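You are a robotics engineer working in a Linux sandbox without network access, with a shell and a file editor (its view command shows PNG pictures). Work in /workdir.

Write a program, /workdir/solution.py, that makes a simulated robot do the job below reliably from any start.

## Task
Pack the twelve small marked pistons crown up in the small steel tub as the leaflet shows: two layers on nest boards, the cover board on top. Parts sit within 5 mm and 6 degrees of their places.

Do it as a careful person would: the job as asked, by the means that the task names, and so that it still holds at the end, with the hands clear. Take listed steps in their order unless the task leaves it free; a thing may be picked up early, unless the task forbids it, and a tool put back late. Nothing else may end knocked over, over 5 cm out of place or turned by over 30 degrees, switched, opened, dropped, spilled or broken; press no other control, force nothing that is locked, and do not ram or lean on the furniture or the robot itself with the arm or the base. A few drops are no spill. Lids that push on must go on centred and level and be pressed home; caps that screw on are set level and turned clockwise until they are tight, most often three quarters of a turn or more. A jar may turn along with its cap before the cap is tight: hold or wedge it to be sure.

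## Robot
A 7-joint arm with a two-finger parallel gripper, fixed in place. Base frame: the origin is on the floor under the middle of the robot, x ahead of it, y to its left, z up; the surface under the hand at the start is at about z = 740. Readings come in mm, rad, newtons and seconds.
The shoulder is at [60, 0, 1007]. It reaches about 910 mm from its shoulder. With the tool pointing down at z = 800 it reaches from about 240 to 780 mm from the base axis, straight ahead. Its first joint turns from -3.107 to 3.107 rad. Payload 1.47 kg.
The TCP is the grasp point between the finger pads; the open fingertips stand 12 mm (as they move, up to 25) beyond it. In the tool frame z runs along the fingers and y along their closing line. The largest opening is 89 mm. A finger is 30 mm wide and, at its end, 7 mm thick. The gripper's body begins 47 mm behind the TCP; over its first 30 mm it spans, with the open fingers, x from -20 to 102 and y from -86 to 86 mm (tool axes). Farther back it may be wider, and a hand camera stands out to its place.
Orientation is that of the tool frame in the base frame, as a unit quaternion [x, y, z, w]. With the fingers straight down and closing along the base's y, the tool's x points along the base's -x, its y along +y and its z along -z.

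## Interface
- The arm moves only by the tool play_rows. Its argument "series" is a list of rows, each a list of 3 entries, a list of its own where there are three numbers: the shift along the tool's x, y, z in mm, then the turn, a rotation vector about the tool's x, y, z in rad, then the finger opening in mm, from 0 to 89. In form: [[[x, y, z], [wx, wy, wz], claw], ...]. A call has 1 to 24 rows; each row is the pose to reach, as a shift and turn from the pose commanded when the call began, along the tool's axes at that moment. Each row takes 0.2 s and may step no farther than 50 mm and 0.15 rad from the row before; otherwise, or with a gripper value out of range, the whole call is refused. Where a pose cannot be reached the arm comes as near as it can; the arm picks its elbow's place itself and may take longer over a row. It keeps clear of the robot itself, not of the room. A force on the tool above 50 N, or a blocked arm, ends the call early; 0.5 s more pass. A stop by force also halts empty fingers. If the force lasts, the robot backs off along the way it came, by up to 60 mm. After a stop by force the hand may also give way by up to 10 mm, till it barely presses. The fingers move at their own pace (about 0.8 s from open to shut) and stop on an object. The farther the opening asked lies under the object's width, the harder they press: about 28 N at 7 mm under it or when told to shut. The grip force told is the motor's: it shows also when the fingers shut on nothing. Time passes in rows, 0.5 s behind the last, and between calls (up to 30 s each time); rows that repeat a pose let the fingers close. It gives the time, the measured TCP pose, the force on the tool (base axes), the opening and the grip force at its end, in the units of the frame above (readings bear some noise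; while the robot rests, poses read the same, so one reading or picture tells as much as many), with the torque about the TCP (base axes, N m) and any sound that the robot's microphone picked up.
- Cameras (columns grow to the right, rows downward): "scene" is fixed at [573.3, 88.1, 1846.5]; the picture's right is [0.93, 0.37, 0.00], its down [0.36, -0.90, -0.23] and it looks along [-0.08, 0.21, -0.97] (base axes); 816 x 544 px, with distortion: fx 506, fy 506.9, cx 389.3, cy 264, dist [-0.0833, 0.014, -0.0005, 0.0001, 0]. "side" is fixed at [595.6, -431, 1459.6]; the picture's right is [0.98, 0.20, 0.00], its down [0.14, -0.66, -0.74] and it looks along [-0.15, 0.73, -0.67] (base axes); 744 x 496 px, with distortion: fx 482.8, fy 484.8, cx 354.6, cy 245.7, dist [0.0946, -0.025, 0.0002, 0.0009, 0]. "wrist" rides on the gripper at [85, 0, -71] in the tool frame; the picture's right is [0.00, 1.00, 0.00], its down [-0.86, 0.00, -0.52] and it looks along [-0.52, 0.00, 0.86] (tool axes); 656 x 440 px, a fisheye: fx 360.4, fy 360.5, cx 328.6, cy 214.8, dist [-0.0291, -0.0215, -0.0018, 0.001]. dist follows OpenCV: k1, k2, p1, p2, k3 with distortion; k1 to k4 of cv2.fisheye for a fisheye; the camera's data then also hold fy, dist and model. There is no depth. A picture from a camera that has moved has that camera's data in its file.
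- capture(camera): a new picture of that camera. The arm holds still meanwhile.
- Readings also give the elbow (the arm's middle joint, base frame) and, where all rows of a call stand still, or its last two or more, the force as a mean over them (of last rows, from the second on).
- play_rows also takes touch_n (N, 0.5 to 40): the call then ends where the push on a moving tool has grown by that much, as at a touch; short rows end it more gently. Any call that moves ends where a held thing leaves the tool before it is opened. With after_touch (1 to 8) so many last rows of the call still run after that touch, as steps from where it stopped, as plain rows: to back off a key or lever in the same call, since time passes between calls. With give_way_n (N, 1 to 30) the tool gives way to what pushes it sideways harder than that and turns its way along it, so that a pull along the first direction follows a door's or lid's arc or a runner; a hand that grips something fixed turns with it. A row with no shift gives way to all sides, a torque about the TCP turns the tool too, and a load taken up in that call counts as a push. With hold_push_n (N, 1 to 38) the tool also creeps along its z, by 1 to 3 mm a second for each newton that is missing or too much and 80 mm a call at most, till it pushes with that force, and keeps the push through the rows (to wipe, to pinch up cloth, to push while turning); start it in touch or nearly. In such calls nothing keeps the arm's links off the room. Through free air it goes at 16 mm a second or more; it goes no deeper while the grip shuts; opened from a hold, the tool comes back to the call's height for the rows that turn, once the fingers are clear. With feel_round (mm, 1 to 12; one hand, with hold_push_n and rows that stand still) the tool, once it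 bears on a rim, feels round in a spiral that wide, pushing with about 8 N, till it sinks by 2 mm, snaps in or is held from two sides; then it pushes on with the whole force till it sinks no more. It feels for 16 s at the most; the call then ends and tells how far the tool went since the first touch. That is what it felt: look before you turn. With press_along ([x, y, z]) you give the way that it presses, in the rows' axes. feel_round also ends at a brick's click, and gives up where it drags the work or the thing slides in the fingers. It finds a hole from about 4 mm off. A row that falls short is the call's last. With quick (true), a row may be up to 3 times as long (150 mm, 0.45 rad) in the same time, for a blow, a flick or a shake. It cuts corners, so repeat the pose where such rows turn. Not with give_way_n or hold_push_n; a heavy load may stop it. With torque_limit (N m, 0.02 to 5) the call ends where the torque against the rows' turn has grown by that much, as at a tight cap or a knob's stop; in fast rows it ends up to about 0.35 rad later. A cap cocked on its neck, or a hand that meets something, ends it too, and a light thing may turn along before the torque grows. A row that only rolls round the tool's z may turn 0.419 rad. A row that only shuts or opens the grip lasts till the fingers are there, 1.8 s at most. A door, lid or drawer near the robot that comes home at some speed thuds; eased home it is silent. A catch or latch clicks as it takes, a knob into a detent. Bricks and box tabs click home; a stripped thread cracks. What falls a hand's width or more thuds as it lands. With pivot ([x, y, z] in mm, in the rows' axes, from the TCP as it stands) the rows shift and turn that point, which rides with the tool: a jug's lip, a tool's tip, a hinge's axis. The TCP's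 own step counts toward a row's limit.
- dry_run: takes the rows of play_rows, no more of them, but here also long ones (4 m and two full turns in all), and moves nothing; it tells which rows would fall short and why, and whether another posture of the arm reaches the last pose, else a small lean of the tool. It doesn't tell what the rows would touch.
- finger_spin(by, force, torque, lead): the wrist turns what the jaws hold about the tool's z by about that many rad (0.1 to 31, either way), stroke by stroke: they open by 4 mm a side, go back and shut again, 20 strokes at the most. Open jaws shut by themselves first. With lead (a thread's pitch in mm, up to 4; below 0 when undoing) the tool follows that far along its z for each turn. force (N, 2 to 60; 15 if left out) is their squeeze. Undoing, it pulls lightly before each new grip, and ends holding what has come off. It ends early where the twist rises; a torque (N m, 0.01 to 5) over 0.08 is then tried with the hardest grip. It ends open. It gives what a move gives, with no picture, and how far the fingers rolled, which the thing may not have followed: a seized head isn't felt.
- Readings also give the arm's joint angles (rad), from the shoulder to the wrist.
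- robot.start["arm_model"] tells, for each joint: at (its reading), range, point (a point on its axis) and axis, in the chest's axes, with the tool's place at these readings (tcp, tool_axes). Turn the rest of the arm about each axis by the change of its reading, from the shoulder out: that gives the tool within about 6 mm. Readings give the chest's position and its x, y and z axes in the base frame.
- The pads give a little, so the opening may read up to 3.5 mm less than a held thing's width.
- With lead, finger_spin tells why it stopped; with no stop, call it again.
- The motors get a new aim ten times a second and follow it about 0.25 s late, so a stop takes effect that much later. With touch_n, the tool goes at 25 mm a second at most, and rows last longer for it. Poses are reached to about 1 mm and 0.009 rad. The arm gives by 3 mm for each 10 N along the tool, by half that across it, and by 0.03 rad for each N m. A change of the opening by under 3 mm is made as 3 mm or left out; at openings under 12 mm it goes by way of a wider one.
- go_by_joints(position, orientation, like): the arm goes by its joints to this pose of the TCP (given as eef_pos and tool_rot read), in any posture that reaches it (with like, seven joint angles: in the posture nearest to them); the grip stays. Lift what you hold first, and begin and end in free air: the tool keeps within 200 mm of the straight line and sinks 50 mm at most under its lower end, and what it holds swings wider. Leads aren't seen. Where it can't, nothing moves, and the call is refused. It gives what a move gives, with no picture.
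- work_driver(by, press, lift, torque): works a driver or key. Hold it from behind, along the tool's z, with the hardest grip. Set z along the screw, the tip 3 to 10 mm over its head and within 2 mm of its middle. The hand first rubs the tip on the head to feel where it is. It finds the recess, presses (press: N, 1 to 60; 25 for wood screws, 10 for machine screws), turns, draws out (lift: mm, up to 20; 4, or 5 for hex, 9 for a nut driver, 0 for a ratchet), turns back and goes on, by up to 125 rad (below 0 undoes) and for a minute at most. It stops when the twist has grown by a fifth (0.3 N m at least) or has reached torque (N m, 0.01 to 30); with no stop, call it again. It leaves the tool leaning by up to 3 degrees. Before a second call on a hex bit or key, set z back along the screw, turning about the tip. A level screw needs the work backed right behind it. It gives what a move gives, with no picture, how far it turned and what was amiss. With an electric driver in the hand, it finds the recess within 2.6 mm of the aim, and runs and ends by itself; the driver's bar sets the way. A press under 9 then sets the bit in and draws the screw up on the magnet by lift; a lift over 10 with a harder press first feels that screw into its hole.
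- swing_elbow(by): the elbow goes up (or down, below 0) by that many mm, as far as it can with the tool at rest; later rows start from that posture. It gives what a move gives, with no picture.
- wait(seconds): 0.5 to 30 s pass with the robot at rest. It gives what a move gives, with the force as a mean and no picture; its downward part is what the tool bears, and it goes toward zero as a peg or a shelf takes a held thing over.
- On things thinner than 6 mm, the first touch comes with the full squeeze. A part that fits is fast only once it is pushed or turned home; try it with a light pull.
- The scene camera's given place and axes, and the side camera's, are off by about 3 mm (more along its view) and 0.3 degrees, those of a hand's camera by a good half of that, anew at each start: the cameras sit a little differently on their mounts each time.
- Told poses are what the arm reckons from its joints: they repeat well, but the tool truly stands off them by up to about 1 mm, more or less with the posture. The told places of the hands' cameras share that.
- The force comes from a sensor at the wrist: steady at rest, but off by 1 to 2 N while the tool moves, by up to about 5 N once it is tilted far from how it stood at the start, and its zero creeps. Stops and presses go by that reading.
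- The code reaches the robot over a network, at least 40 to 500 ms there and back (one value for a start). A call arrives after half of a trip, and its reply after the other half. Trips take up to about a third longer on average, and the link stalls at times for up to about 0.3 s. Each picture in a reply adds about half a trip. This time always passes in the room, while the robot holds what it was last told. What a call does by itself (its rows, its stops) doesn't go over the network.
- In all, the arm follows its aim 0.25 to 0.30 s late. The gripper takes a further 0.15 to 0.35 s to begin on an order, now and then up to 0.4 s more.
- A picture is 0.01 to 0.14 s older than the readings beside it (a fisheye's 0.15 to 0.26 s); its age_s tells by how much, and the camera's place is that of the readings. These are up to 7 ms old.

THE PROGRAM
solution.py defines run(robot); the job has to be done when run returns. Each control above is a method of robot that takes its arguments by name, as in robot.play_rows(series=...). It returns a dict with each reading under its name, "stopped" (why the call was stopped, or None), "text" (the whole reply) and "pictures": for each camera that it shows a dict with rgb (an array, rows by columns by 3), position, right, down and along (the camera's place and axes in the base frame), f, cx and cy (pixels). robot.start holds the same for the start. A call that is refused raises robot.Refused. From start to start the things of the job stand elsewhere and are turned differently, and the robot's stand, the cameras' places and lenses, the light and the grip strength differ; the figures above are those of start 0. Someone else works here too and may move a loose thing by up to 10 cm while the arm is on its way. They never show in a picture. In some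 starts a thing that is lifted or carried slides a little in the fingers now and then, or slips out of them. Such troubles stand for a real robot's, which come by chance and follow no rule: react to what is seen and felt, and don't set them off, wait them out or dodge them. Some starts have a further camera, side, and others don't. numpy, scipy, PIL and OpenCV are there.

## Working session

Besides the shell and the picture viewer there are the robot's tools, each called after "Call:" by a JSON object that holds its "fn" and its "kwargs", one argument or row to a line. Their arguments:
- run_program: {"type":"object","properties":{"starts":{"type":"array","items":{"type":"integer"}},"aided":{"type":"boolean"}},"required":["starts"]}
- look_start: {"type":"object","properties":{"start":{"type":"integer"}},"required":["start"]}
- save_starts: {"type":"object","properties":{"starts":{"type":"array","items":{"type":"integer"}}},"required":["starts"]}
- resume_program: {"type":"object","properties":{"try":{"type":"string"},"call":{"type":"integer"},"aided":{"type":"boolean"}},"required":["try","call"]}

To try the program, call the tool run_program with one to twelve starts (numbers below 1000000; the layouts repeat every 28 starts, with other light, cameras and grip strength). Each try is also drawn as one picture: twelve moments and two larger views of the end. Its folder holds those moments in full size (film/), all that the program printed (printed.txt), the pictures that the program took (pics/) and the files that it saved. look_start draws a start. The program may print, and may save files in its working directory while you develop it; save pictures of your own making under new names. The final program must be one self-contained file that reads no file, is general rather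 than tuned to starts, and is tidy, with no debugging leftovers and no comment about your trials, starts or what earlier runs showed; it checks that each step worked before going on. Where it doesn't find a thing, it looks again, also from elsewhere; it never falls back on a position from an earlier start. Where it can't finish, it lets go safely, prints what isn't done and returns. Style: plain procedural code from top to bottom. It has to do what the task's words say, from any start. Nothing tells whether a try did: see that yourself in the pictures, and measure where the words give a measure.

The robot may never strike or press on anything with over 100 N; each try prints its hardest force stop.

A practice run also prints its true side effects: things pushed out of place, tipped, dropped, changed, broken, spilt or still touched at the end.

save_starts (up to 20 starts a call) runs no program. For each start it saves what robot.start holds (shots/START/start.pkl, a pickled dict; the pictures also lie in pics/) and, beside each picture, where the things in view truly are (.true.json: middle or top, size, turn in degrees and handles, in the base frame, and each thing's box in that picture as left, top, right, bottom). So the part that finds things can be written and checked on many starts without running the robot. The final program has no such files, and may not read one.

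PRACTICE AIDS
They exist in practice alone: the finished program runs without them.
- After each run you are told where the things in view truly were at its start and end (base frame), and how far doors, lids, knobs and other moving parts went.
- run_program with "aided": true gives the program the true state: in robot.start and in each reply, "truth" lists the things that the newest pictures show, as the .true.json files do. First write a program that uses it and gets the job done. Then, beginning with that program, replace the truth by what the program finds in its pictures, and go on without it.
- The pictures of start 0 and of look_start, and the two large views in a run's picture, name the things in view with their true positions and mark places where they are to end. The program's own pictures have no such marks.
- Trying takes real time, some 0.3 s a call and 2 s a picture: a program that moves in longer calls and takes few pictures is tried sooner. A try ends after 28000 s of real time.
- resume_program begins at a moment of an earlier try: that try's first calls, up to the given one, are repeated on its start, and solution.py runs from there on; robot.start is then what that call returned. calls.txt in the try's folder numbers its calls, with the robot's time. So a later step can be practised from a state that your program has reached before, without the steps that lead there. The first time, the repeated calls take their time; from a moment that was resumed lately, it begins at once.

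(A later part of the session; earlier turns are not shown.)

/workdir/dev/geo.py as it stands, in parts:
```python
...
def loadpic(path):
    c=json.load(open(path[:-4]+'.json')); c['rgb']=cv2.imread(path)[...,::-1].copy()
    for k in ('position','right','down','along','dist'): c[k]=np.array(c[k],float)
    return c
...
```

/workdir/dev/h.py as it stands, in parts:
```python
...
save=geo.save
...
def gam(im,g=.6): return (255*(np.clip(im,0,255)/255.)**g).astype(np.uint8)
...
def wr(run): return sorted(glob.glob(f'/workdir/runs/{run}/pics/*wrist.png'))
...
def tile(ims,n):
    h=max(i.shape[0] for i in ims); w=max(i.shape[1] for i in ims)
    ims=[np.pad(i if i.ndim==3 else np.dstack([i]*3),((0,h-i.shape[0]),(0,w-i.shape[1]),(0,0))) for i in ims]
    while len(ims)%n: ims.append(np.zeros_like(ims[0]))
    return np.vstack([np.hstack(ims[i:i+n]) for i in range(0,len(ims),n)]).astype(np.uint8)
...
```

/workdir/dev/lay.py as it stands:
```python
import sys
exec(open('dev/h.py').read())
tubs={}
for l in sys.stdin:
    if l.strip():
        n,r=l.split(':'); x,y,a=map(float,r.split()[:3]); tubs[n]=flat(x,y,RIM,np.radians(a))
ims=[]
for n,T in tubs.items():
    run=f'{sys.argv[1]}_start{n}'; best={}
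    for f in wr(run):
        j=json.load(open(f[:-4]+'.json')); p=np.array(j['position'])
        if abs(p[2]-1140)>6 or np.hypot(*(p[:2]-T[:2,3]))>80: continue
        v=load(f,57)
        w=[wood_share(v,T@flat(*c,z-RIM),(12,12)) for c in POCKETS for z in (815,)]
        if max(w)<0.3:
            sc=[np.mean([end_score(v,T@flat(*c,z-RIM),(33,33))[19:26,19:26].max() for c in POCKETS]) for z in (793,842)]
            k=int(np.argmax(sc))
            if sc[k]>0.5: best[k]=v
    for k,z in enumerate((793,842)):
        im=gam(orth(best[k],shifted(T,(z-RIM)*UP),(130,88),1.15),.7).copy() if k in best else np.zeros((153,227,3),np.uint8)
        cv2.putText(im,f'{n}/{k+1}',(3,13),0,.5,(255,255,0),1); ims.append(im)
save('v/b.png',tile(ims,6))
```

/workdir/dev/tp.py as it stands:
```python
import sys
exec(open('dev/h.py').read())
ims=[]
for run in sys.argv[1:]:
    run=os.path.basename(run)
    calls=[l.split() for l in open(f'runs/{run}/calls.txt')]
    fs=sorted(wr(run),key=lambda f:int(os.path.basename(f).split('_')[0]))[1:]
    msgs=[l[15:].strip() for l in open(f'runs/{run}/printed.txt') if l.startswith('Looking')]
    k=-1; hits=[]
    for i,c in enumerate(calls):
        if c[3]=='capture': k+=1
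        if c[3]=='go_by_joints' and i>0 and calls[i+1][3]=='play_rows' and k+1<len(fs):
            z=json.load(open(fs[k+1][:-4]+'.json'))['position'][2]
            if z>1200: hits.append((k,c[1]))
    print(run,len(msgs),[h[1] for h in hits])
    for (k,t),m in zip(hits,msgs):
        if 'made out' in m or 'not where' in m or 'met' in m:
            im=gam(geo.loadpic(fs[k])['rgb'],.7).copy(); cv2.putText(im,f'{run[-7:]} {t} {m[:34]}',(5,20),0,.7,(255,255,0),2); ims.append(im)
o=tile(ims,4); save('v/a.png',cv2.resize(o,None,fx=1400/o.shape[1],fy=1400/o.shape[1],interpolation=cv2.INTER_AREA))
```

Call:
{"fn": "run_program", "kwargs": {
  "starts": [105,106,107,108,109,110,111,112,113,114,115,116]
}}

```text
start 105: the program ran to its end; ended at 855 s after 419 calls; force stops 0; side effects: none; picture: runs/034_start105/film.png
truly, at the start (base frame, mm): 
truly, at the end (base frame, mm): small steel tub middle [511.0, 448.0, 794.0], turned -45.0 degrees; nest board middle [512.0, 446.0, 811.0], turned -45.0 degrees; small marked piston middle [483.0, 534.0, 770.0], turned -90.0 degrees; small marked piston middle [541.0, 360.0, 770.0], turned -100.0 degrees; small marked piston middle [541.0, 476.0, 770.0], turned 52.0 degrees; small marked piston middle [540.0, 476.0, 819.0], turned 37.0 degrees; small marked piston middle [482.0, 534.0, 819.0], turned 101.0 degrees; small marked piston middle [598.0, 418.0, 819.0], turned -111.0 degrees; nest board middle [512.0, 448.0, 762.0], turned -45.0 degrees; small marked piston middle [482.0, 419.0, 770.0], turned 74.0 degrees; small marked piston middle [482.0, 418.0, 819.0], turned -26.0 degrees; small marked piston middle [424.0, 477.0, 770.0], turned 104.0 degrees; small marked piston middle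 [424.0, 476.0, 819.0], turned -158.0 degrees; small marked piston middle [541.0, 359.0, 819.0], turned -113.0 degrees; small marked piston middle [598.0, 418.0, 770.0], turned -164.0 degrees; cover board middle [511.0, 448.0, 856.0], turned -45.0 degrees
Looking again: the piston has slid in the fingers
All twelve pistons are packed and the cover board is on.

start 106: the program ran to its end; ended at 1031 s after 448 calls; force stops 0; side effects: none; picture: runs/034_start106/film.png
truly, at the start (base frame, mm): 
truly, at the end (base frame, mm): small steel tub middle [593.0, 432.0, 794.0], turned -47.0 degrees; nest board middle [593.0, 434.0, 811.0], turned 134.0 degrees; small marked piston middle [678.0, 399.0, 770.0], turned -40.0 degrees; small marked piston middle [619.0, 345.0, 770.0], turned -57.0 degrees; small marked piston middle [562.0, 405.0, 770.0], turned 40.0 degrees; small marked piston middle [620.0, 345.0, 819.0], turned -2.0 degrees; small marked piston middle [567.0, 522.0, 819.0], turned 80.0 degrees; small marked piston middle [680.0, 402.0, 819.0], turned -134.0 degrees; nest board middle [592.0, 432.0, 762.0], turned 133.0 degrees; small marked piston middle [623.0, 460.0, 770.0], turned 71.0 degrees; small marked piston middle [564.0, 405.0, 819.0], turned -38.0 degrees; small marked piston middle [568.0, 520.0, 770.0], turned 97.0 degrees; small marked piston middle [507.0, 465.0, 819.0], turned -150.0 degrees; small marked piston middle [623.0, 462.0, 819.0], turned -174.0 degrees; small marked piston middle [505.0, 464.0, 770.0], turned -32.0 degrees; cover board middle [591.0, 432.0, 856.0], turned -47.0 degrees
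Looking again: the piston cannot be made out in the hand
Looking again: a move was stopped: stopped in row 5: the held thing left the tool; the commanded pose is now the measured one
All twelve pistons are packed and the cover board is on.

start 107: the program ran to its end; ended at 907 s after 434 calls; force stops 0; side effects: none; picture: runs/034_start107/film.png
truly, at the start (base frame, mm): 
truly, at the end (base frame, mm): small steel tub middle [647.0, 357.0, 794.0], turned -45.0 degrees; nest board middle [647.0, 357.0, 762.0], turned -45.0 degrees; small marked piston middle [616.0, 444.0, 819.0], turned 146.0 degrees; small marked piston middle [676.0, 386.0, 770.0], turned -92.0 degrees; small marked piston middle [676.0, 270.0, 770.0], turned -97.0 degrees; small marked piston middle [675.0, 270.0, 819.0], turned -71.0 degrees; small marked piston middle [559.0, 385.0, 819.0], turned 121.0 degrees; small marked piston middle [733.0, 328.0, 819.0], turned -126.0 degrees; nest board middle [646.0, 357.0, 811.0], turned -45.0 degrees; small marked piston middle [733.0, 327.0, 770.0], turned -83.0 degrees; small marked piston middle [675.0, 385.0, 819.0], turned 91.0 degrees; small marked piston middle [620.0, 443.0, 770.0], turned -111.0 degrees; small marked piston middle [618.0, 328.0, 770.0], turned -129.0 degrees; small marked piston middle [617.0, 328.0, 819.0], turned 163.0 degrees; small marked piston middle [561.0, 387.0, 770.0], turned -139.0 degrees; cover board middle [647.0, 357.0, 856.0], turned -45.0 degrees
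Looking again: the fingers shut to 40.0 mm instead of 52.0 mm
All twelve pistons are packed and the cover board is on.

start 108: the program ran to its end; ended at 1021 s after 472 calls; force stops 0; side effects: none; picture: runs/034_start108/film.png
truly, at the start (base frame, mm): 
truly, at the end (base frame, mm): small steel tub middle [610.0, 407.0, 794.0], turned -42.0 degrees; nest board middle [610.0, 408.0, 762.0], turned -42.0 degrees; small marked piston middle [643.0, 322.0, 770.0], turned 136.0 degrees; small marked piston middle [638.0, 438.0, 770.0], turned -25.0 degrees; small marked piston middle [577.0, 494.0, 819.0], turned 17.0 degrees; small marked piston middle [645.0, 323.0, 819.0], turned 11.0 degrees; small marked piston middle [521.0, 431.0, 819.0], turned 143.0 degrees; small marked piston middle [697.0, 383.0, 819.0], turned -166.0 degrees; nest board middle [610.0, 408.0, 811.0], turned 138.0 degrees; small marked piston middle [522.0, 433.0, 770.0], turned 109.0 degrees; small marked piston middle [584.0, 378.0, 819.0], turned -82.0 degrees; small marked piston middle [577.0, 492.0, 770.0], turned 7.0 degrees; small marked piston middle [583.0, 378.0, 770.0], turned -50.0 degrees; small marked piston middle [637.0, 440.0, 819.0], turned -124.0 degrees; small marked piston middle [698.0, 385.0, 770.0], turned 143.0 degrees; cover board middle [610.0, 407.0, 856.0], turned -42.0 degrees
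Looking again: the fingers shut to 40.0 mm instead of 52.0 mm
Looking again: a move was stopped: stopped in row 7: the held thing left the tool; the commanded pose is now the measured one
Looking again: the piston cannot be made out in the hand
All twelve pistons are packed and the cover board is on.

start 109: the program ran to its end; ended at 981 s after 454 calls; force stops 0; side effects: none; picture: runs/034_start109/film.png
truly, at the start (base frame, mm): 
truly, at the end (base frame, mm): small steel tub middle [621.0, 400.0, 794.0], turned -48.0 degrees; nest board middle [623.0, 399.0, 762.0], turned -48.0 degrees; small marked piston middle [646.0, 310.0, 770.0], turned -72.0 degrees; small marked piston middle [654.0, 426.0, 770.0], turned -31.0 degrees; small marked piston middle [592.0, 372.0, 770.0], turned 33.0 degrees; small marked piston middle [648.0, 312.0, 819.0], turned 15.0 degrees; small marked piston middle [535.0, 432.0, 819.0], turned 150.0 degrees; small marked piston middle [708.0, 366.0, 819.0], turned -160.0 degrees; nest board middle [622.0, 399.0, 811.0], turned -48.0 degrees; small marked piston middle [707.0, 365.0, 770.0], turned 95.0 degrees; small marked piston middle [592.0, 373.0, 819.0], turned -45.0 degrees; small marked piston middle [599.0, 488.0, 770.0], turned -106.0 degrees; small marked piston middle [598.0, 489.0, 819.0], turned 165.0 degrees; small marked piston middle [652.0, 428.0, 819.0], turned -129.0 degrees; small marked piston middle [538.0, 432.0, 770.0], turned 46.0 degrees; cover board middle [622.0, 399.0, 856.0], turned -48.0 degrees
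Looking again: the piston cannot be made out in the hand
All twelve pistons are packed and the cover board is on.

start 110: the program ran to its end; ended at 1417 s after 545 calls; force stops 0; side effects: none; picture: runs/034_start110/film.png
truly, at the start (base frame, mm): 
truly, at the end (base frame, mm): small steel tub middle [656.0, 333.0, 794.0], turned -57.0 degrees; nest board middle [656.0, 334.0, 762.0], turned 122.0 degrees; small marked piston middle [692.0, 357.0, 770.0], turned -136.0 degrees; small marked piston middle [646.0, 427.0, 819.0], turned -6.0 degrees; small marked piston middle [622.0, 314.0, 770.0], turned 23.0 degrees; small marked piston middle [667.0, 243.0, 819.0], turned 158.0 degrees; small marked piston middle [578.0, 381.0, 819.0], turned -55.0 degrees; small marked piston middle [736.0, 289.0, 819.0], turned 180.0 degrees; nest board middle [657.0, 335.0, 811.0], turned -57.0 degrees; small marked piston middle [734.0, 288.0, 770.0], turned 64.0 degrees; small marked piston middle [622.0, 313.0, 819.0], turned -60.0 degrees; small marked piston middle [647.0, 426.0, 770.0], turned 9.0 degrees; small marked piston middle [666.0, 245.0, 770.0], turned -146.0 degrees; small marked piston middle [692.0, 357.0, 819.0], turned -150.0 degrees; small marked piston middle [577.0, 381.0, 770.0], turned 16.0 degrees; cover board middle [657.0, 334.0, 856.0], turned -57.0 degrees
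Looking again: a move was stopped: stopped in row 5: the held thing left the tool; the commanded pose is now the measured one
Looking again: a piston is not where it was
All twelve pistons are packed and the cover board is on.

start 111: the program ran to its end; ended at 1079 s after 492 calls; force stops 0; side effects: none; picture: runs/034_start111/film.png
truly, at the start (base frame, mm): 
truly, at the end (base frame, mm): small steel tub middle [550.0, 454.0, 794.0], turned 48.0 degrees; nest board middle [549.0, 455.0, 762.0], turned -132.0 degrees; small marked piston middle [525.0, 368.0, 770.0], turned 25.0 degrees; small marked piston middle [634.0, 489.0, 770.0], turned -126.0 degrees; small marked piston middle [581.0, 428.0, 770.0], turned 114.0 degrees; small marked piston middle [572.0, 545.0, 819.0], turned -7.0 degrees; small marked piston middle [525.0, 368.0, 819.0], turned 62.0 degrees; small marked piston middle [518.0, 483.0, 819.0], turned -176.0 degrees; nest board middle [549.0, 456.0, 811.0], turned -132.0 degrees; small marked piston middle [520.0, 482.0, 770.0], turned 129.0 degrees; small marked piston middle [579.0, 428.0, 819.0], turned -34.0 degrees; small marked piston middle [464.0, 422.0, 770.0], turned -140.0 degrees; small marked piston middle [464.0, 422.0, 819.0], turned -157.0 degrees; small marked piston middle [635.0, 489.0, 819.0], turned -49.0 degrees; small marked piston middle [573.0, 543.0, 770.0], turned -78.0 degrees; cover board middle [551.0, 455.0, 856.0], turned 48.0 degrees
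Looking again: a move was stopped: stopped in row 5: the held thing left the tool; the commanded pose is now the measured one
Looking again: the piston cannot be made out in the hand
All twelve pistons are packed and the cover board is on.

start 112: the program ran to its end; ended at 830 s after 397 calls; force stops 0; side effects: none; picture: runs/034_start112/film.png
truly, at the start (base frame, mm): 
truly, at the end (base frame, mm): small steel tub middle [539.0, 464.0, 794.0], turned -52.0 degrees; nest board middle [540.0, 462.0, 762.0], turned -52.0 degrees; small marked piston middle [522.0, 552.0, 770.0], turned 107.0 degrees; small marked piston middle [558.0, 373.0, 770.0], turned -31.0 degrees; small marked piston middle [507.0, 438.0, 770.0], turned 28.0 degrees; small marked piston middle [572.0, 489.0, 819.0], turned 39.0 degrees; small marked piston middle [520.0, 555.0, 819.0], turned 106.0 degrees; small marked piston middle [621.0, 425.0, 819.0], turned -158.0 degrees; nest board middle [539.0, 463.0, 811.0], turned 128.0 degrees; small marked piston middle [572.0, 489.0, 770.0], turned -61.0 degrees; small marked piston middle [508.0, 438.0, 819.0], turned -17.0 degrees; small marked piston middle [457.0, 501.0, 770.0], turned -89.0 degrees; small marked piston middle [457.0, 504.0, 819.0], turned -140.0 degrees; small marked piston middle [557.0, 375.0, 819.0], turned -83.0 degrees; small marked piston middle [622.0, 423.0, 770.0], turned 24.0 degrees; cover board middle [538.0, 464.0, 856.0], turned -53.0 degrees
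All twelve pistons are packed and the cover board is on.

start 113: the program ran to its end; ended at 978 s after 436 calls; force stops 0; side effects: none; picture: runs/034_start113/film.png
truly, at the start (base frame, mm): small steel tub middle [589.0, 397.0, 794.0], turned -43.0 degrees; nest board middle [409.0, 626.0, 758.0], turned -140.0 degrees; small marked piston middle [169.0, 555.0, 763.0], turned -49.0 degrees; small marked piston middle [226.0, 497.0, 763.0], turned 6.0 degrees; small marked piston middle [310.0, 444.0, 763.0], turned 31.0 degrees; small marked piston middle [101.0, 500.0, 763.0], turned 103.0 degrees; small marked piston middle [175.0, 423.0, 763.0], turned 137.0 degrees; small marked piston middle [227.0, 348.0, 763.0], turned -167.0 degrees; nest board middle [799.0, 217.0, 758.0], turned 27.0 degrees; small marked piston middle [584.0, 155.0, 763.0], turned 43.0 degrees; small marked piston middle [671.0, 47.0, 763.0], turned 101.0 degrees; small marked piston middle [742.0, 1.0, 763.0], turned 146.0 degrees; small marked piston middle [512.0, 77.0, 763.0], turned 76.0 degrees; small marked piston middle [580.0, 18.0, 763.0], turned -136.0 degrees; small marked piston middle [637.0, -80.0, 763.0], turned 71.0 degrees; cover board middle [429.0, 247.0, 754.0], turned -45.0 degrees
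truly, at the end (base frame, mm): small steel tub middle [589.0, 397.0, 794.0], turned -43.0 degrees; nest board middle [589.0, 399.0, 762.0], turned 137.0 degrees; small marked piston middle [677.0, 373.0, 770.0], turned -64.0 degrees; small marked piston middle [616.0, 429.0, 770.0], turned -22.0 degrees; small marked piston middle [560.0, 369.0, 770.0], turned 4.0 degrees; small marked piston middle [620.0, 313.0, 819.0], turned 25.0 degrees; small marked piston middle [502.0, 423.0, 819.0], turned 108.0 degrees; small marked piston middle [676.0, 371.0, 819.0], turned -99.0 degrees; nest board middle [589.0, 398.0, 811.0], turned -43.0 degrees; small marked piston middle [620.0, 314.0, 770.0], turned -31.0 degrees; small marked piston middle [561.0, 368.0, 819.0], turned -63.0 degrees; small marked piston middle [557.0, 484.0, 770.0], turned -96.0 degrees; small marked piston middle [557.0, 484.0, 819.0], turned 109.0 degrees; small marked piston middle [617.0, 427.0, 819.0], turned 96.0 degrees; small marked piston middle [501.0, 426.0, 770.0], turned 133.0 degrees; cover board middle [588.0, 397.0, 856.0], turned -43.0 degrees
All twelve pistons are packed and the cover board is on.

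start 114: the program ran to its end; ended at 912 s after 409 calls; force stops 0; side effects: none; picture: runs/034_start114/film.png
truly, at the start (base frame, mm): 
truly, at the end (base frame, mm): small steel tub middle [598.0, 334.0, 794.0], turned 56.0 degrees; nest board middle [599.0, 334.0, 762.0], turned -124.0 degrees; small marked piston middle [566.0, 357.0, 770.0], turned -147.0 degrees; small marked piston middle [678.0, 379.0, 770.0], turned -145.0 degrees; small marked piston middle [519.0, 290.0, 819.0], turned 31.0 degrees; small marked piston middle [678.0, 380.0, 819.0], turned 11.0 degrees; small marked piston middle [587.0, 243.0, 819.0], turned 96.0 degrees; small marked piston middle [611.0, 426.0, 819.0], turned -115.0 degrees; nest board middle [598.0, 334.0, 811.0], turned -124.0 degrees; small marked piston middle [611.0, 425.0, 770.0], turned -87.0 degrees; small marked piston middle [633.0, 310.0, 819.0], turned -43.0 degrees; small marked piston middle [518.0, 288.0, 770.0], turned -34.0 degrees; small marked piston middle [632.0, 310.0, 770.0], turned 168.0 degrees; small marked piston middle [565.0, 356.0, 819.0], turned -124.0 degrees; small marked piston middle [587.0, 243.0, 770.0], turned 111.0 degrees; cover board middle [597.0, 334.0, 856.0], turned 56.0 degrees
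All twelve pistons are packed and the cover board is on.

start 115: the program ran to its end; ended at 852 s after 410 calls; force stops 0; side effects: none; picture: runs/034_start115/film.png
truly, at the start (base frame, mm): 
truly, at the end (base frame, mm): small steel tub middle [506.0, 430.0, 794.0], turned -43.0 degrees; nest board middle [507.0, 431.0, 811.0], turned 137.0 degrees; small marked piston middle [596.0, 403.0, 770.0], turned -36.0 degrees; small marked piston middle [536.0, 460.0, 770.0], turned -13.0 degrees; small marked piston middle [476.0, 515.0, 770.0], turned -157.0 degrees; small marked piston middle [537.0, 461.0, 819.0], turned 50.0 degrees; small marked piston middle [476.0, 518.0, 819.0], turned 102.0 degrees; small marked piston middle [596.0, 405.0, 819.0], turned -124.0 degrees; nest board middle [507.0, 430.0, 762.0], turned -43.0 degrees; small marked piston middle [479.0, 401.0, 770.0], turned -64.0 degrees; small marked piston middle [481.0, 402.0, 819.0], turned -75.0 degrees; small marked piston middle [418.0, 458.0, 770.0], turned -106.0 degrees; small marked piston middle [419.0, 458.0, 819.0], turned 148.0 degrees; small marked piston middle [540.0, 345.0, 819.0], turned -84.0 degrees; small marked piston middle [538.0, 344.0, 770.0], turned 171.0 degrees; cover board middle [507.0, 431.0, 856.0], turned -43.0 degrees
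Looking again: a piston is not where it was
All twelve pistons are packed and the cover board is on.

start 116: the program ran to its end; ended at 922 s after 422 calls; force stops 0; side effects: none; picture: runs/034_start116/film.png
truly, at the start (base frame, mm): 
truly, at the end (base frame, mm): small steel tub middle [570.0, 451.0, 794.0], turned -127.0 degrees; nest board middle [570.0, 451.0, 762.0], turned 53.0 degrees; small marked piston middle [584.0, 542.0, 770.0], turned 174.0 degrees; small marked piston middle [487.0, 409.0, 770.0], turned -99.0 degrees; small marked piston middle [537.0, 476.0, 770.0], turned -68.0 degrees; small marked piston middle [489.0, 409.0, 819.0], turned 48.0 degrees; small marked piston middle [587.0, 541.0, 819.0], turned 97.0 degrees; small marked piston middle [555.0, 361.0, 819.0], turned -92.0 degrees; nest board middle [572.0, 450.0, 811.0], turned 53.0 degrees; small marked piston middle [603.0, 427.0, 770.0], turned -78.0 degrees; small marked piston middle [539.0, 475.0, 819.0], turned -32.0 degrees; small marked piston middle [651.0, 492.0, 770.0], turned 10.0 degrees; small marked piston middle [653.0, 491.0, 819.0], turned 158.0 degrees; small marked piston middle [605.0, 426.0, 819.0], turned -135.0 degrees; small marked piston middle [554.0, 362.0, 770.0], turned -175.0 degrees; cover board middle [569.0, 450.0, 856.0], turned -126.0 degrees
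Looking again: the fingers shut to 39.6 mm instead of 52.0 mm
All twelve pistons are packed and the cover board is on.
```

```bash
cd /workdir && cat dev/tr.py; python3 dev/tr.py <<'E'
105:511 448 -45 483 534 541 360 541 476 540 476 482 534 598 418 482 419 482 418 424 477 424 476 541 359 598 418
106:593 432 -47 678 399 619 345 562 405 620 345 567 522 680 402 623 460 564 405 568 520 507 465 623 462 505 464
107:647 357 -45 616 444 676 386 676 270 675 270 559 385 733 328 733 327 675 385 620 443 618 328 617 328 561 387
108:610 407 -42 643 322 638 438 577 494 645 323 521 431 697 383 522 433 584 378 577 492 583 378 637 440 698 385
109:621 400 -48 646 310 654 426 592 372 648 312 535 432 708 366 707 365 592 373 599 488 598 489 652 428 538 432
110:656 333 -57 692 357 646 427 622 314 667 243 578 381 736 289 734 288 622 313 647 426 666 245 692 357 577 381
111:550 454 48 525 368 634 489 581 428 572 545 525 368 518 483 520 482 579 428 464 422 464 422 635 489 573 543
112:539 464 -52 522 552 558 373 507 438 572 489 520 555 621 425 572 489 508 438 457 501 457 504 557 375 622 423
113:589 397 -43 677 373 616 429 560 369 620 313 502 423 676 371 620 314 561 368 557 484 557 484 617 427 501 426
114:598 334 56 566 357 678 379 519 290 678 380 587 243 611 426 611 425 633 310 518 288 632 310 565 356 587 243
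115:506 430 -43 596 403 536 460 476 515 537 461 476 518 596 405 479 401 481 402 418 458 419 458 540 345 538 344
116:570 451 -127 584 542 487 409 537 476 489 409 587 541 555 361 603 427 539 475 651 492 653 491 605 426 554 362
E
python3 dev/lay.py 034 <<'E'
105:511 448 -45
106:593 432 -47
107:647 357 -45
108:610 407 -42
109:621 400 -48
110:656 333 -57
111:550 454 48
112:539 464 -52
113:589 397 -43
114:598 334 56
115:506 430 -43
116:570 451 -127
E
python3 dev/tp.py runs/034_*
```

```text
import numpy as np,sys
P=np.array([[u,v] for u in(-81,81,0) for v in(40.5,-40.5)])
def ev(name,s):
    a=np.array(s.replace(',',' ').split(),float); t,yaw=a[:2],np.radians(a[2]); q=a[3:].reshape(-1,2)-t
    c,s_=np.cos(yaw),np.sin(yaw); uv=q@np.array([[c,-s_],[s_,c]])
    d=np.linalg.norm(uv[:,None]-P[None],axis=2).min(1)
    print(name,np.round(np.sort(d)[::-1][:5],1))
for l in sys.stdin:
    if l.strip(): ev(*l.split(':'))
105 [3.4 2.5 1.7 1.7 1.5]
106 [3.2 3.2 2.7 2.4 1.8]
107 [2.6 2.2 1.6 1.4 1.4]
108 [2.9 2.7 2.2 2.  1.9]
109 [3.1 3.  2.9 2.9 2.6]
110 [4.  3.2 3.1 2.8 2.8]
111 [4.3 2.7 2.  2.  2. ]
112 [2.5 2.5 2.4 1.9 1.4]
113 [3.6 2.5 2.2 2.2 2.1]
114 [2.5 2.  1.9 1.9 1.8]
115 [3.7 3.5 3.4 3.2 3.1]
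116 [3.1 2.7 2.5 1.9 1.7]
034_start105 1 ['384.1']
034_start106 2 ['434.0', '521.0']
034_start107 1 ['236.5']
034_start108 3 ['283.8', '682.4', '911.9']
034_start109 1 ['133.5']
034_start110 2 ['367.4', '913.9']
034_start111 2 ['534.1', '965.6']
034_start112 0 []
034_start113 0 []
034_start114 0 []
034_start115 1 ['612.2']
034_start116 1 ['236.2']
```

View /workdir/v/b.png

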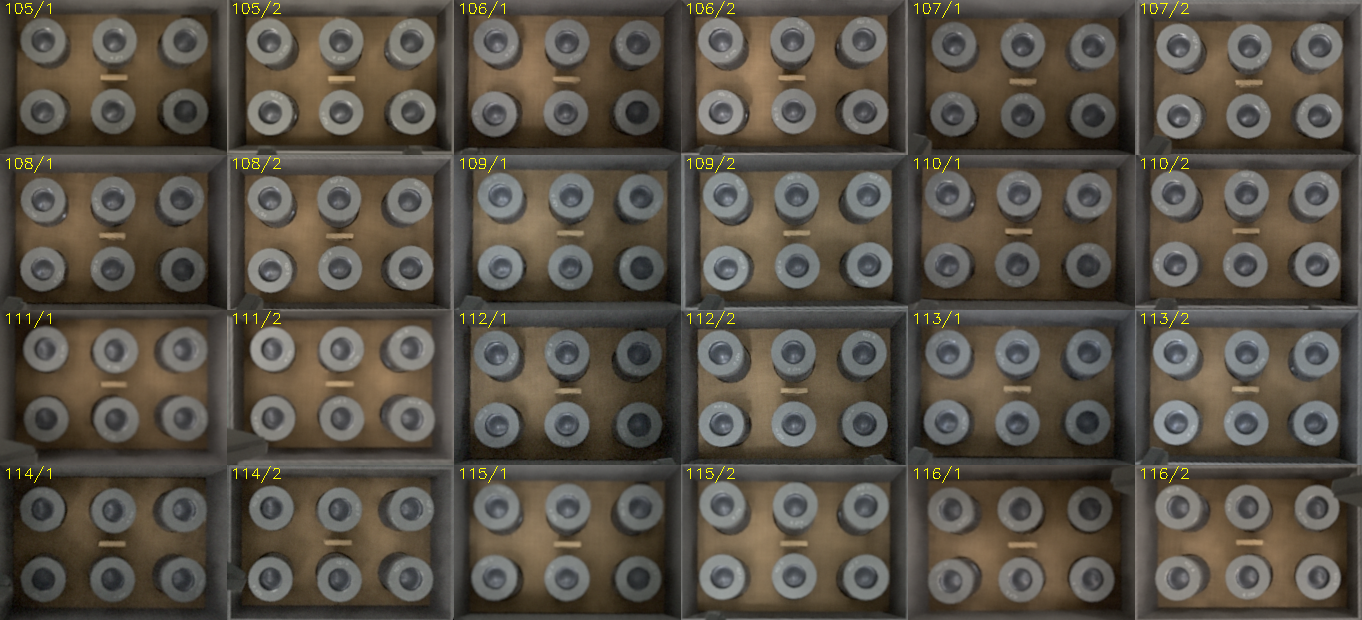

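View /workdir/v/a.png

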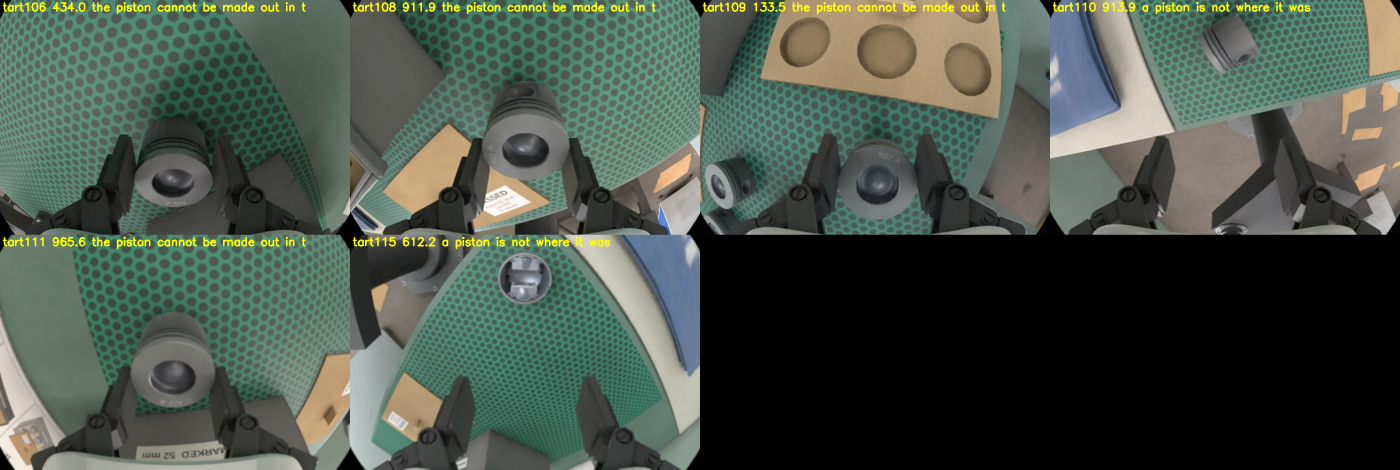

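View /workdir/runs/034_start110/film.png

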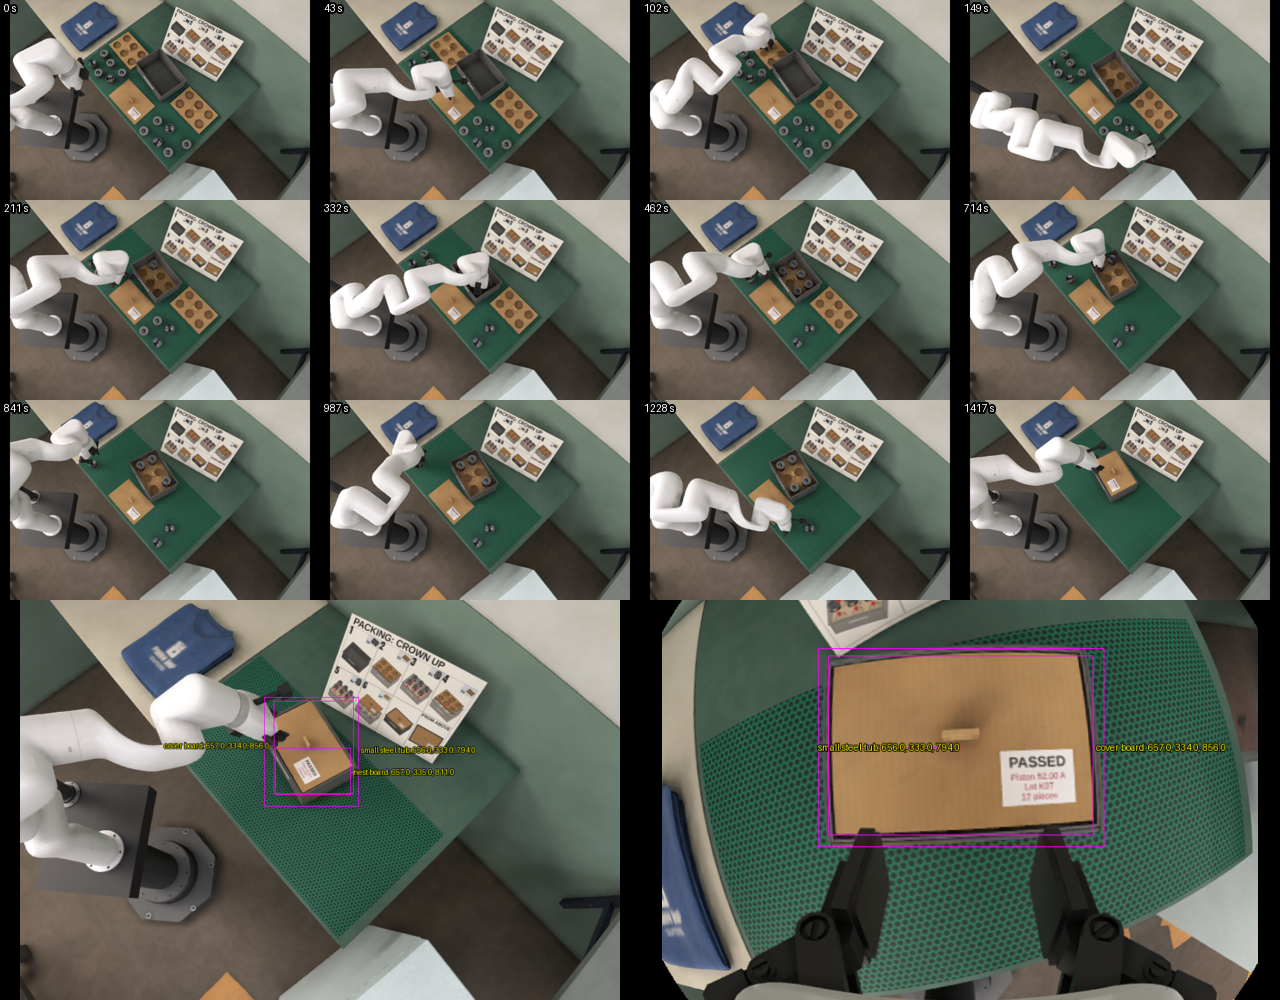

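```bash
cd /workdir && head -5 runs/034_start110/calls.txt | cut -c1-200; awk '{print $0}' runs/034_start110/calls.txt | python3 -c "
import sys,re
L=[l for l in sys.stdin]
print(len(L))
print(''.join(l[:140].rstrip()+'\n' for l in L[-6:]))
"; ls runs/034_start110/film | head -20; cp solution.py dev/final_034.txt
```

```text
1 4.0 s go_by_joints
2 9.4 s play_rows
3 10.0 s capture
4 14.4 s play_rows
5 15.0 s capture
545
540 1407.1 s play_rows
541 1407.6 s capture
542 1409.7 s play_rows
543 1414.3 s play_rows
544 1416.4 s go_by_joints
545 1416.9 s capture

00_0s.png
01_43s.png
02_102s.png
03_149s.png
04_211s.png
05_332s.png
06_462s.png
07_714s.png
08_841s.png
09_987s.png
10_1228s.png
11_1417s.png
```

```bash
cd /workdir && grep -n "^import\|^from\|open(\|truth\|pickle\|imwrite\|print(" solution.py; grep -n "#" solution.py | grep -v -- "-----" | cut -c1-150; grep -il "trial\|earlier run\|debug" solution.py; cmp solution.py dev/final_034.txt && echo same; cat runs/034_*/printed.txt | sort | uniq -c | sort -rn | cut -c1-160; ls runs/034_start105
```

```text
2:import functools
4:import cv2
5:import numpy as np
6:from scipy.spatial.transform import Rotation
1701:            print(f'While letting go: {trouble}')
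1744:            print(f'Looking again: {trouble}')
1751:        print(f'Not done: {boards} of the 3 boards and {pistons} of the 12 pistons are not packed.')
1753:        print('All twelve pistons are packed and the cover board is on.')
8:# The things, in mm. The tub and the boards have u along their length, v across it and the label towards -v.
27:# The robot and how it works.
30:SPAN = 641.0  # greatest distance from shoulder to wrist
31:CEILING = RIM + 30.0  # above this height the hand and its load pass over all things
32:HOVER = 16.0  # height of a piston that is carried low
33:PICK = 69.0  # opening of the fingers to take a piston
34:RELEASE = 57.0  # opening of the fingers to leave a piston in the tub
35:DROP = 3.0  # height above a pocket's floor at which they open
36:DRAW = 55.0  # how far a board that is out of reach is drawn nearer
37:TURN_FROM = np.radians(-35.0)  # lean of the hand at the beginning of a quarter turn
38:PATIENCE = 22  # steps without progress before giving up
39:MAP_HALF, MAP_STEP = 1000.0, 8.0  # extent and cell size of the map of the table
41:# Two rounds of places to look from, as angle from the table's middle, distance from the shoulder and roll of the hand.
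45:# Outlines of the hand as (half width along x, corners in y and z), a finger's from the inner edge of its tip.
56:# Kinds of edge: the map that shows it, whether that rises outwards, and over how many mm along it to look.
59:# How far a fit may shift (mm) and turn (rad) a pose along its own axes.
64:arm = {}  # the hand's pose, opening and load, and how its camera sits
65:world = {}  # what has been seen of the table and the things
same
     12 All twelve pistons are packed and the cover board is on.
      4 Looking again: the piston cannot be made out in the hand
      3 Looking again: a move was stopped: stopped in row 5: the held thing left the tool; the commanded pose is now the measured one
      2 Looking again: the fingers shut to 40.0 mm instead of 52.0 mm
      2 Looking again: a piston is not where it was
      1 Looking again: the piston has slid in the fingers
      1 Looking again: the fingers shut to 39.6 mm instead of 52.0 mm
      1 Looking again: a move was stopped: stopped in row 7: the held thing left the tool; the commanded pose is now the measured one
calls.txt
film
film.png
pics
printed.txt
solution.py
```

```bash
cd /workdir && sed -n '1640,1753p' solution.py
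```

```text
    grasp(robot, {'kind': 'fallen'}, middle_grip(TURN_FROM), 2 * RADIUS)
    pitch(robot, place, TURN_FROM, TURN_FROM + np.pi / 2, 20)
    set_down(robot, after @ inverse(middle_grip(TURN_FROM + np.pi / 2)))
    release(robot, 12)


def prepare_piston(robot):
    """Brings a piston that cannot be packed as it is to a free place and, if there is room, stands it up there."""
    piston, place, turnable = plan_move()
    if piston['kind'] == 'fallen':
        examine(robot, piston)
        if piston['kind'] != 'fallen':
            return
        quarters = int(take_fallen(robot, piston))
    else:
        take_piston(robot, piston, easiest_grip(piston), wrap(yaw_of(place) - azimuth(place[:3, 3])))
        quarters = 2 * (piston['kind'] == 'down')
    grip = arm['load']['grip']
    goal = place @ inverse(grip) if turnable else best_tool(any_yaw(place), grip, PICK, blocks(piston))[1]
    if goal is None:
        raise Trouble('there is no room to set a piston down')
    if carry_low(robot, goal):
        glide(robot, [shifted(goal, HOVER * UP)])
    else:
        travel(robot, goal)
        come_down(robot, goal, 30)
    set_down(robot, goal)
    release(robot, 12)
    piston['pose'] = flat(*place[:3, 3])
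    if turnable and quarters:
        quarter_turn(robot, place, lean_of(goal), quarters == 1)
    if turnable and quarters == 2:
        quarter_turn(robot, place, TURN_FROM + np.pi / 2, True)
        piston['kind'] = 'up'


def put_back(robot):
    """Sets what the hand still holds down where it came from, or on the last free place that it passed."""
    load = arm['load']
    if load and arm['width'] > load['width'] - 3:
        goal = load['rest'] @ inverse(load['grip'])
        far = apart(arm['tool'] @ load['grip'], load['rest']) > 15
        if far and (load['thing']['kind'] in THICKNESS or in_tub(load['rest']) or not carry_low(robot, goal)):
            travel(robot, goal)
            come_down(robot, goal, 50)
        set_down(robot, goal)


def lift_clear(robot):
    """Opens the hand and lifts it straight up."""
    arm['load'] = None
    set_fingers(robot, min(arm['width'] + 7, 89))
    rise = max(raised(arm['tool'])[2, 3], 960.0) - arm['tool'][2, 3]
    glide(robot, plumb(arm['tool'], min(rise, 30), rise))


def let_go(robot):
    for step in (put_back, lift_clear):
        try:
            step(robot)
        except (Trouble, robot.Refused) as trouble:
            print(f'While letting go: {trouble}')


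# ---------------------------------------------------------------- the job

def next_step(robot):
    """Looks into the tub and does the next step of the leaflet."""
    arm['opening'] = max(arm['opening'], RELEASE) if world['stack'] else 89.0
    free = inspect_tub(robot)
    if 'taken' in world:
        raise Trouble('the last board does not lie as it should')
    if len(world['stack']) == 3:
        return
    if len(world['stack']) < 2 and ('settled' not in world or apart(world['settled'], world['tub']) > 25):
        by = plan_pull()
        if by.any():
            pull_tub(robot, by)
        world['settled'] = world['tub']
        if by.any():
            return
    if any(in_the_way(piston) for piston in world['pistons']):
        return prepare_piston(robot)
    if not world['stack']:
        return pack_board(robot)
    if len(world['packed']) == 6:
        plan = plan_centring()
        return centre_layer(robot, *plan) if plan else pack_board(robot)
    plan = plan_piston(free)
    if plan:
        return pack_piston(robot, *plan)
    return prepare_piston(robot)


def run(robot):
    begin(robot)
    troubles, in_vain, least, unsure = 0, 0, np.inf, True
    while wanted()[0] and in_vain < PATIENCE:
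        try:
            if unsure:
                take_stock(robot, troubles)
                unsure = False
            next_step(robot)
        except (Trouble, robot.Refused) as trouble:
            print(f'Looking again: {trouble}')
            troubles, in_vain, unsure = troubles + 1, in_vain + 1, True
            let_go(robot)
        in_vain = 0 if sum(wanted()) < least else in_vain + 1
        least = min(least, sum(wanted()))
    boards, pistons = wanted()
    if boards:
        print(f'Not done: {boards} of the 3 boards and {pistons} of the 12 pistons are not packed.')
    else:
        print('All twelve pistons are packed and the cover board is on.')
```

```bash
cd /workdir && cat dev/tp.py | head -40; ls runs/034_start106/pics | head -5; for s in 106:521 108:682 110:367 111:534 107:236 108:283 116:236; do r=${s%%:*}; t=${s##*:}; echo $s; awk -v t=$t '$2>t-25 && $2<t+12' runs/034_start$r/calls.txt | tr '\n' ';'; echo; done
```

```text
import sys
exec(open('dev/h.py').read())
ims=[]
for run in sys.argv[1:]:
    run=os.path.basename(run)
    calls=[l.split() for l in open(f'runs/{run}/calls.txt')]
    fs=sorted(wr(run),key=lambda f:int(os.path.basename(f).split('_')[0]))[1:]
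    msgs=[l[15:].strip() for l in open(f'runs/{run}/printed.txt') if l.startswith('Looking')]
    k=-1; hits=[]
    for i,c in enumerate(calls):
        if c[3]=='capture': k+=1
        if c[3]=='go_by_joints' and i>0 and calls[i+1][3]=='play_rows' and k+1<len(fs):
            z=json.load(open(fs[k+1][:-4]+'.json'))['position'][2]
            if z>1200: hits.append((k,c[1]))
    print(run,len(msgs),[h[1] for h in hits])
    for (k,t),m in zip(hits,msgs):
        if 'made out' in m or 'not where' in m or 'met' in m:
            im=gam(geo.loadpic(fs[k])['rgb'],.7).copy(); cv2.putText(im,f'{run[-7:]} {t} {m[:34]}',(5,20),0,.7,(255,255,0),2); ims.append(im)
o=tile(ims,4); save('v/a.png',cv2.resize(o,None,fx=1400/o.shape[1],fy=1400/o.shape[1],interpolation=cv2.INTER_AREA))
000_scene.json
000_scene.png
000_side.json
000_side.png
000_wrist.json
106:521
205 498.5 s play_rows;206 498.7 s capture;207 503.2 s play_rows;208 503.4 s capture;209 505.1 s play_rows;210 508.6 s play_rows;211 511.6 s play_rows;212 513.2 s play_rows;213 515.4 s play_rows;214 516.8 s play_rows;215 518.4 s play_rows;216 521.0 s go_by_joints;217 525.5 s play_rows;218 525.8 s capture;219 529.6 s play_rows;220 529.9 s capture;
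108:682
290 658.1 s play_rows;291 660.9 s go_by_joints;292 661.1 s capture;293 666.1 s play_rows;294 666.2 s capture;295 667.7 s play_rows;296 671.0 s play_rows;297 673.9 s play_rows;298 675.4 s play_rows;299 678.4 s play_rows;300 679.6 s play_rows;301 681.1 s play_rows;302 682.4 s go_by_joints;303 686.8 s play_rows;304 686.9 s capture;305 690.6 s play_rows;306 690.7 s capture;307 693.3 s play_rows;308 693.4 s capture;
110:367
117 342.6 s play_rows;118 343.1 s capture;119 345.2 s play_rows;120 349.0 s play_rows;121 352.3 s play_rows;122 354.2 s play_rows;123 358.1 s play_rows;124 358.6 s capture;125 361.1 s play_rows;126 362.8 s play_rows;127 364.3 s play_rows;128 367.4 s go_by_joints;129 372.9 s play_rows;130 373.4 s capture;131 377.6 s play_rows;
111:534
223 512.6 s play_rows;224 512.8 s capture;225 514.4 s play_rows;226 518.0 s play_rows;227 521.0 s play_rows;228 522.6 s play_rows;229 526.1 s play_rows;230 526.3 s capture;231 528.3 s play_rows;232 530.2 s play_rows;233 531.4 s play_rows;234 534.1 s go_by_joints;235 538.7 s play_rows;236 538.9 s capture;237 543.5 s play_rows;238 544.7 s go_by_joints;239 544.9 s capture;
107:236
90 212.3 s play_rows;91 213.8 s play_rows;92 216.9 s play_rows;93 217.0 s capture;94 222.8 s play_rows;95 222.9 s capture;96 224.1 s play_rows;97 227.4 s play_rows;98 230.0 s play_rows;99 231.4 s play_rows;100 232.6 s play_rows;101 234.5 s play_rows;102 236.5 s go_by_joints;103 241.1 s play_rows;104 241.1 s capture;105 244.8 s play_rows;106 245.9 s go_by_joints;107 246.0 s capture;
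108:283
108 260.4 s play_rows;109 261.6 s play_rows;110 265.8 s play_rows;111 266.0 s capture;112 270.0 s play_rows;113 270.2 s capture;114 271.7 s play_rows;115 275.1 s play_rows;116 277.8 s play_rows;117 279.2 s play_rows;118 280.5 s play_rows;119 282.4 s play_rows;120 283.8 s go_by_joints;121 288.4 s play_rows;122 288.6 s capture;123 292.3 s play_rows;124 292.5 s capture;125 294.9 s play_rows;
116:236
90 215.7 s play_rows;91 215.8 s capture;92 220.6 s play_rows;93 220.8 s capture;94 222.1 s play_rows;95 226.2 s play_rows;96 229.2 s play_rows;97 230.5 s play_rows;98 231.8 s play_rows;99 233.7 s play_rows;100 236.2 s go_by_joints;101 241.6 s play_rows;102 241.8 s capture;103 245.6 s play_rows;104 245.7 s capture;
```

```bash
cd /workdir && cat > dev/drops.py <<'E'
exec(open('dev/h.py').read())
ims=[]
for s,t in [(106,521),(108,682.4),(110,367.4),(111,534.1),(107,236.5),(108,283.8),(116,236.2)]:
    run=f'034_start{s}'
    calls=[l.split() for l in open(f'runs/{run}/calls.txt')]
    fs=sorted(wr(run),key=lambda f:int(os.path.basename(f).split('_')[0]))[1:]
    caps=[float(c[1]) for c in calls if c[3]=='capture']
    k=max(i for i,c in enumerate(caps) if c<t)
    for j in (k,k+1):
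        im=gam(geo.loadpic(fs[j])['rgb'],.7).copy(); cv2.putText(im,f'{s} {caps[j]}',(5,25),0,.9,(255,255,0),2); ims.append(im)
o=tile(ims,4); save('v/a.png',cv2.resize(o,None,fx=1500/o.shape[1],fy=1500/o.shape[1],interpolation=cv2.INTER_AREA))
E
python3 dev/drops.py
```

```text
(no output)
```

View /workdir/v/a.png

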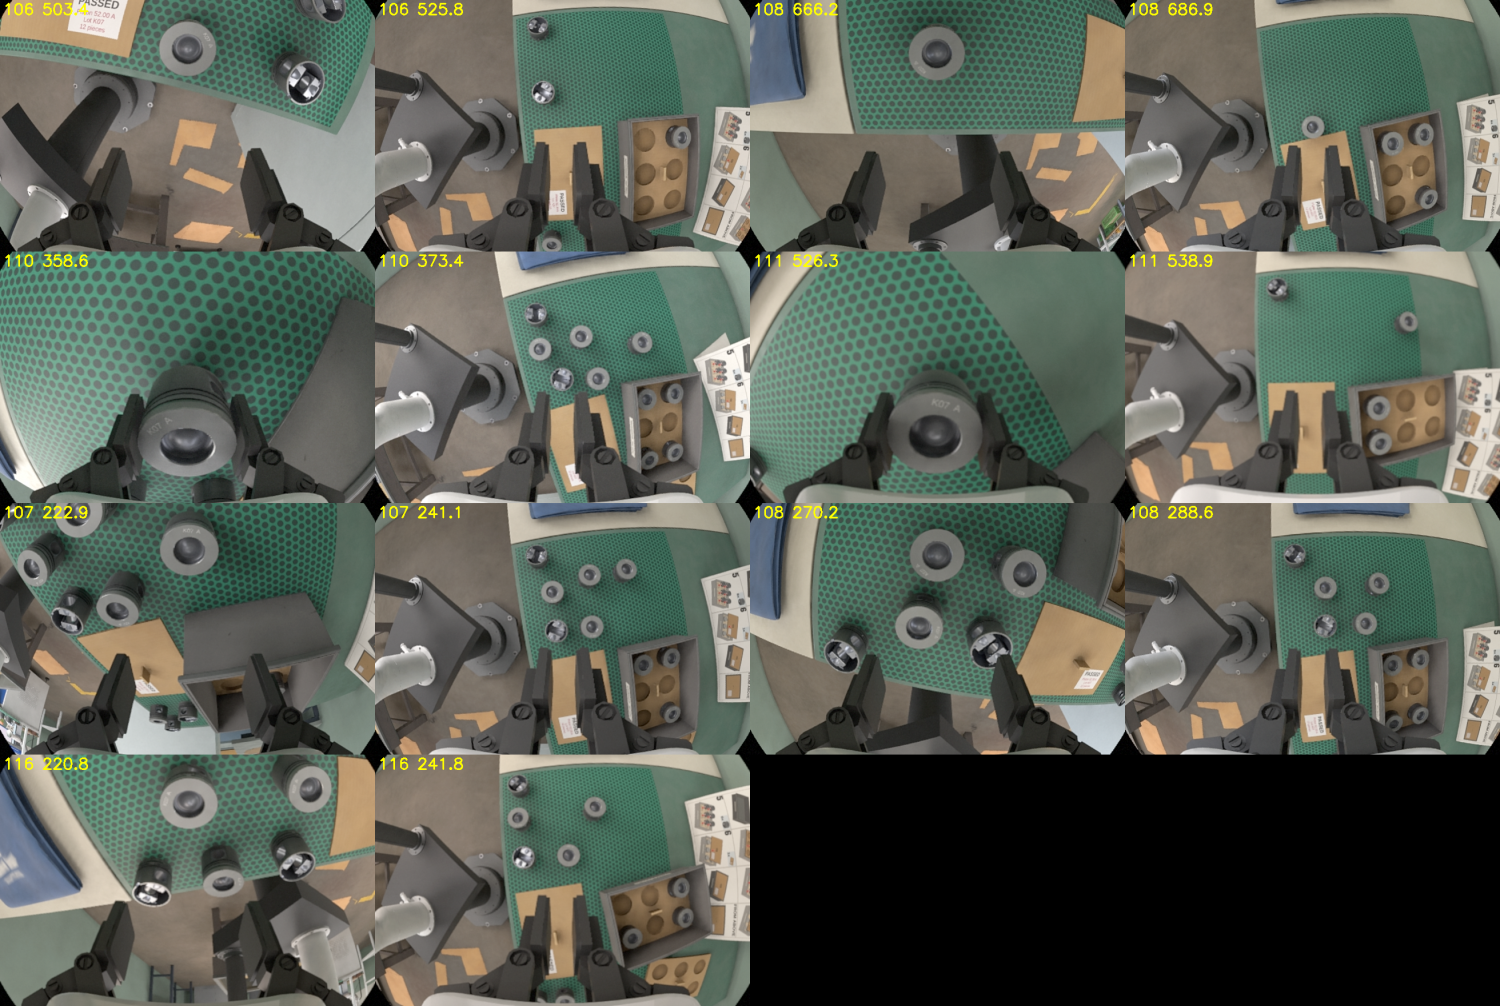

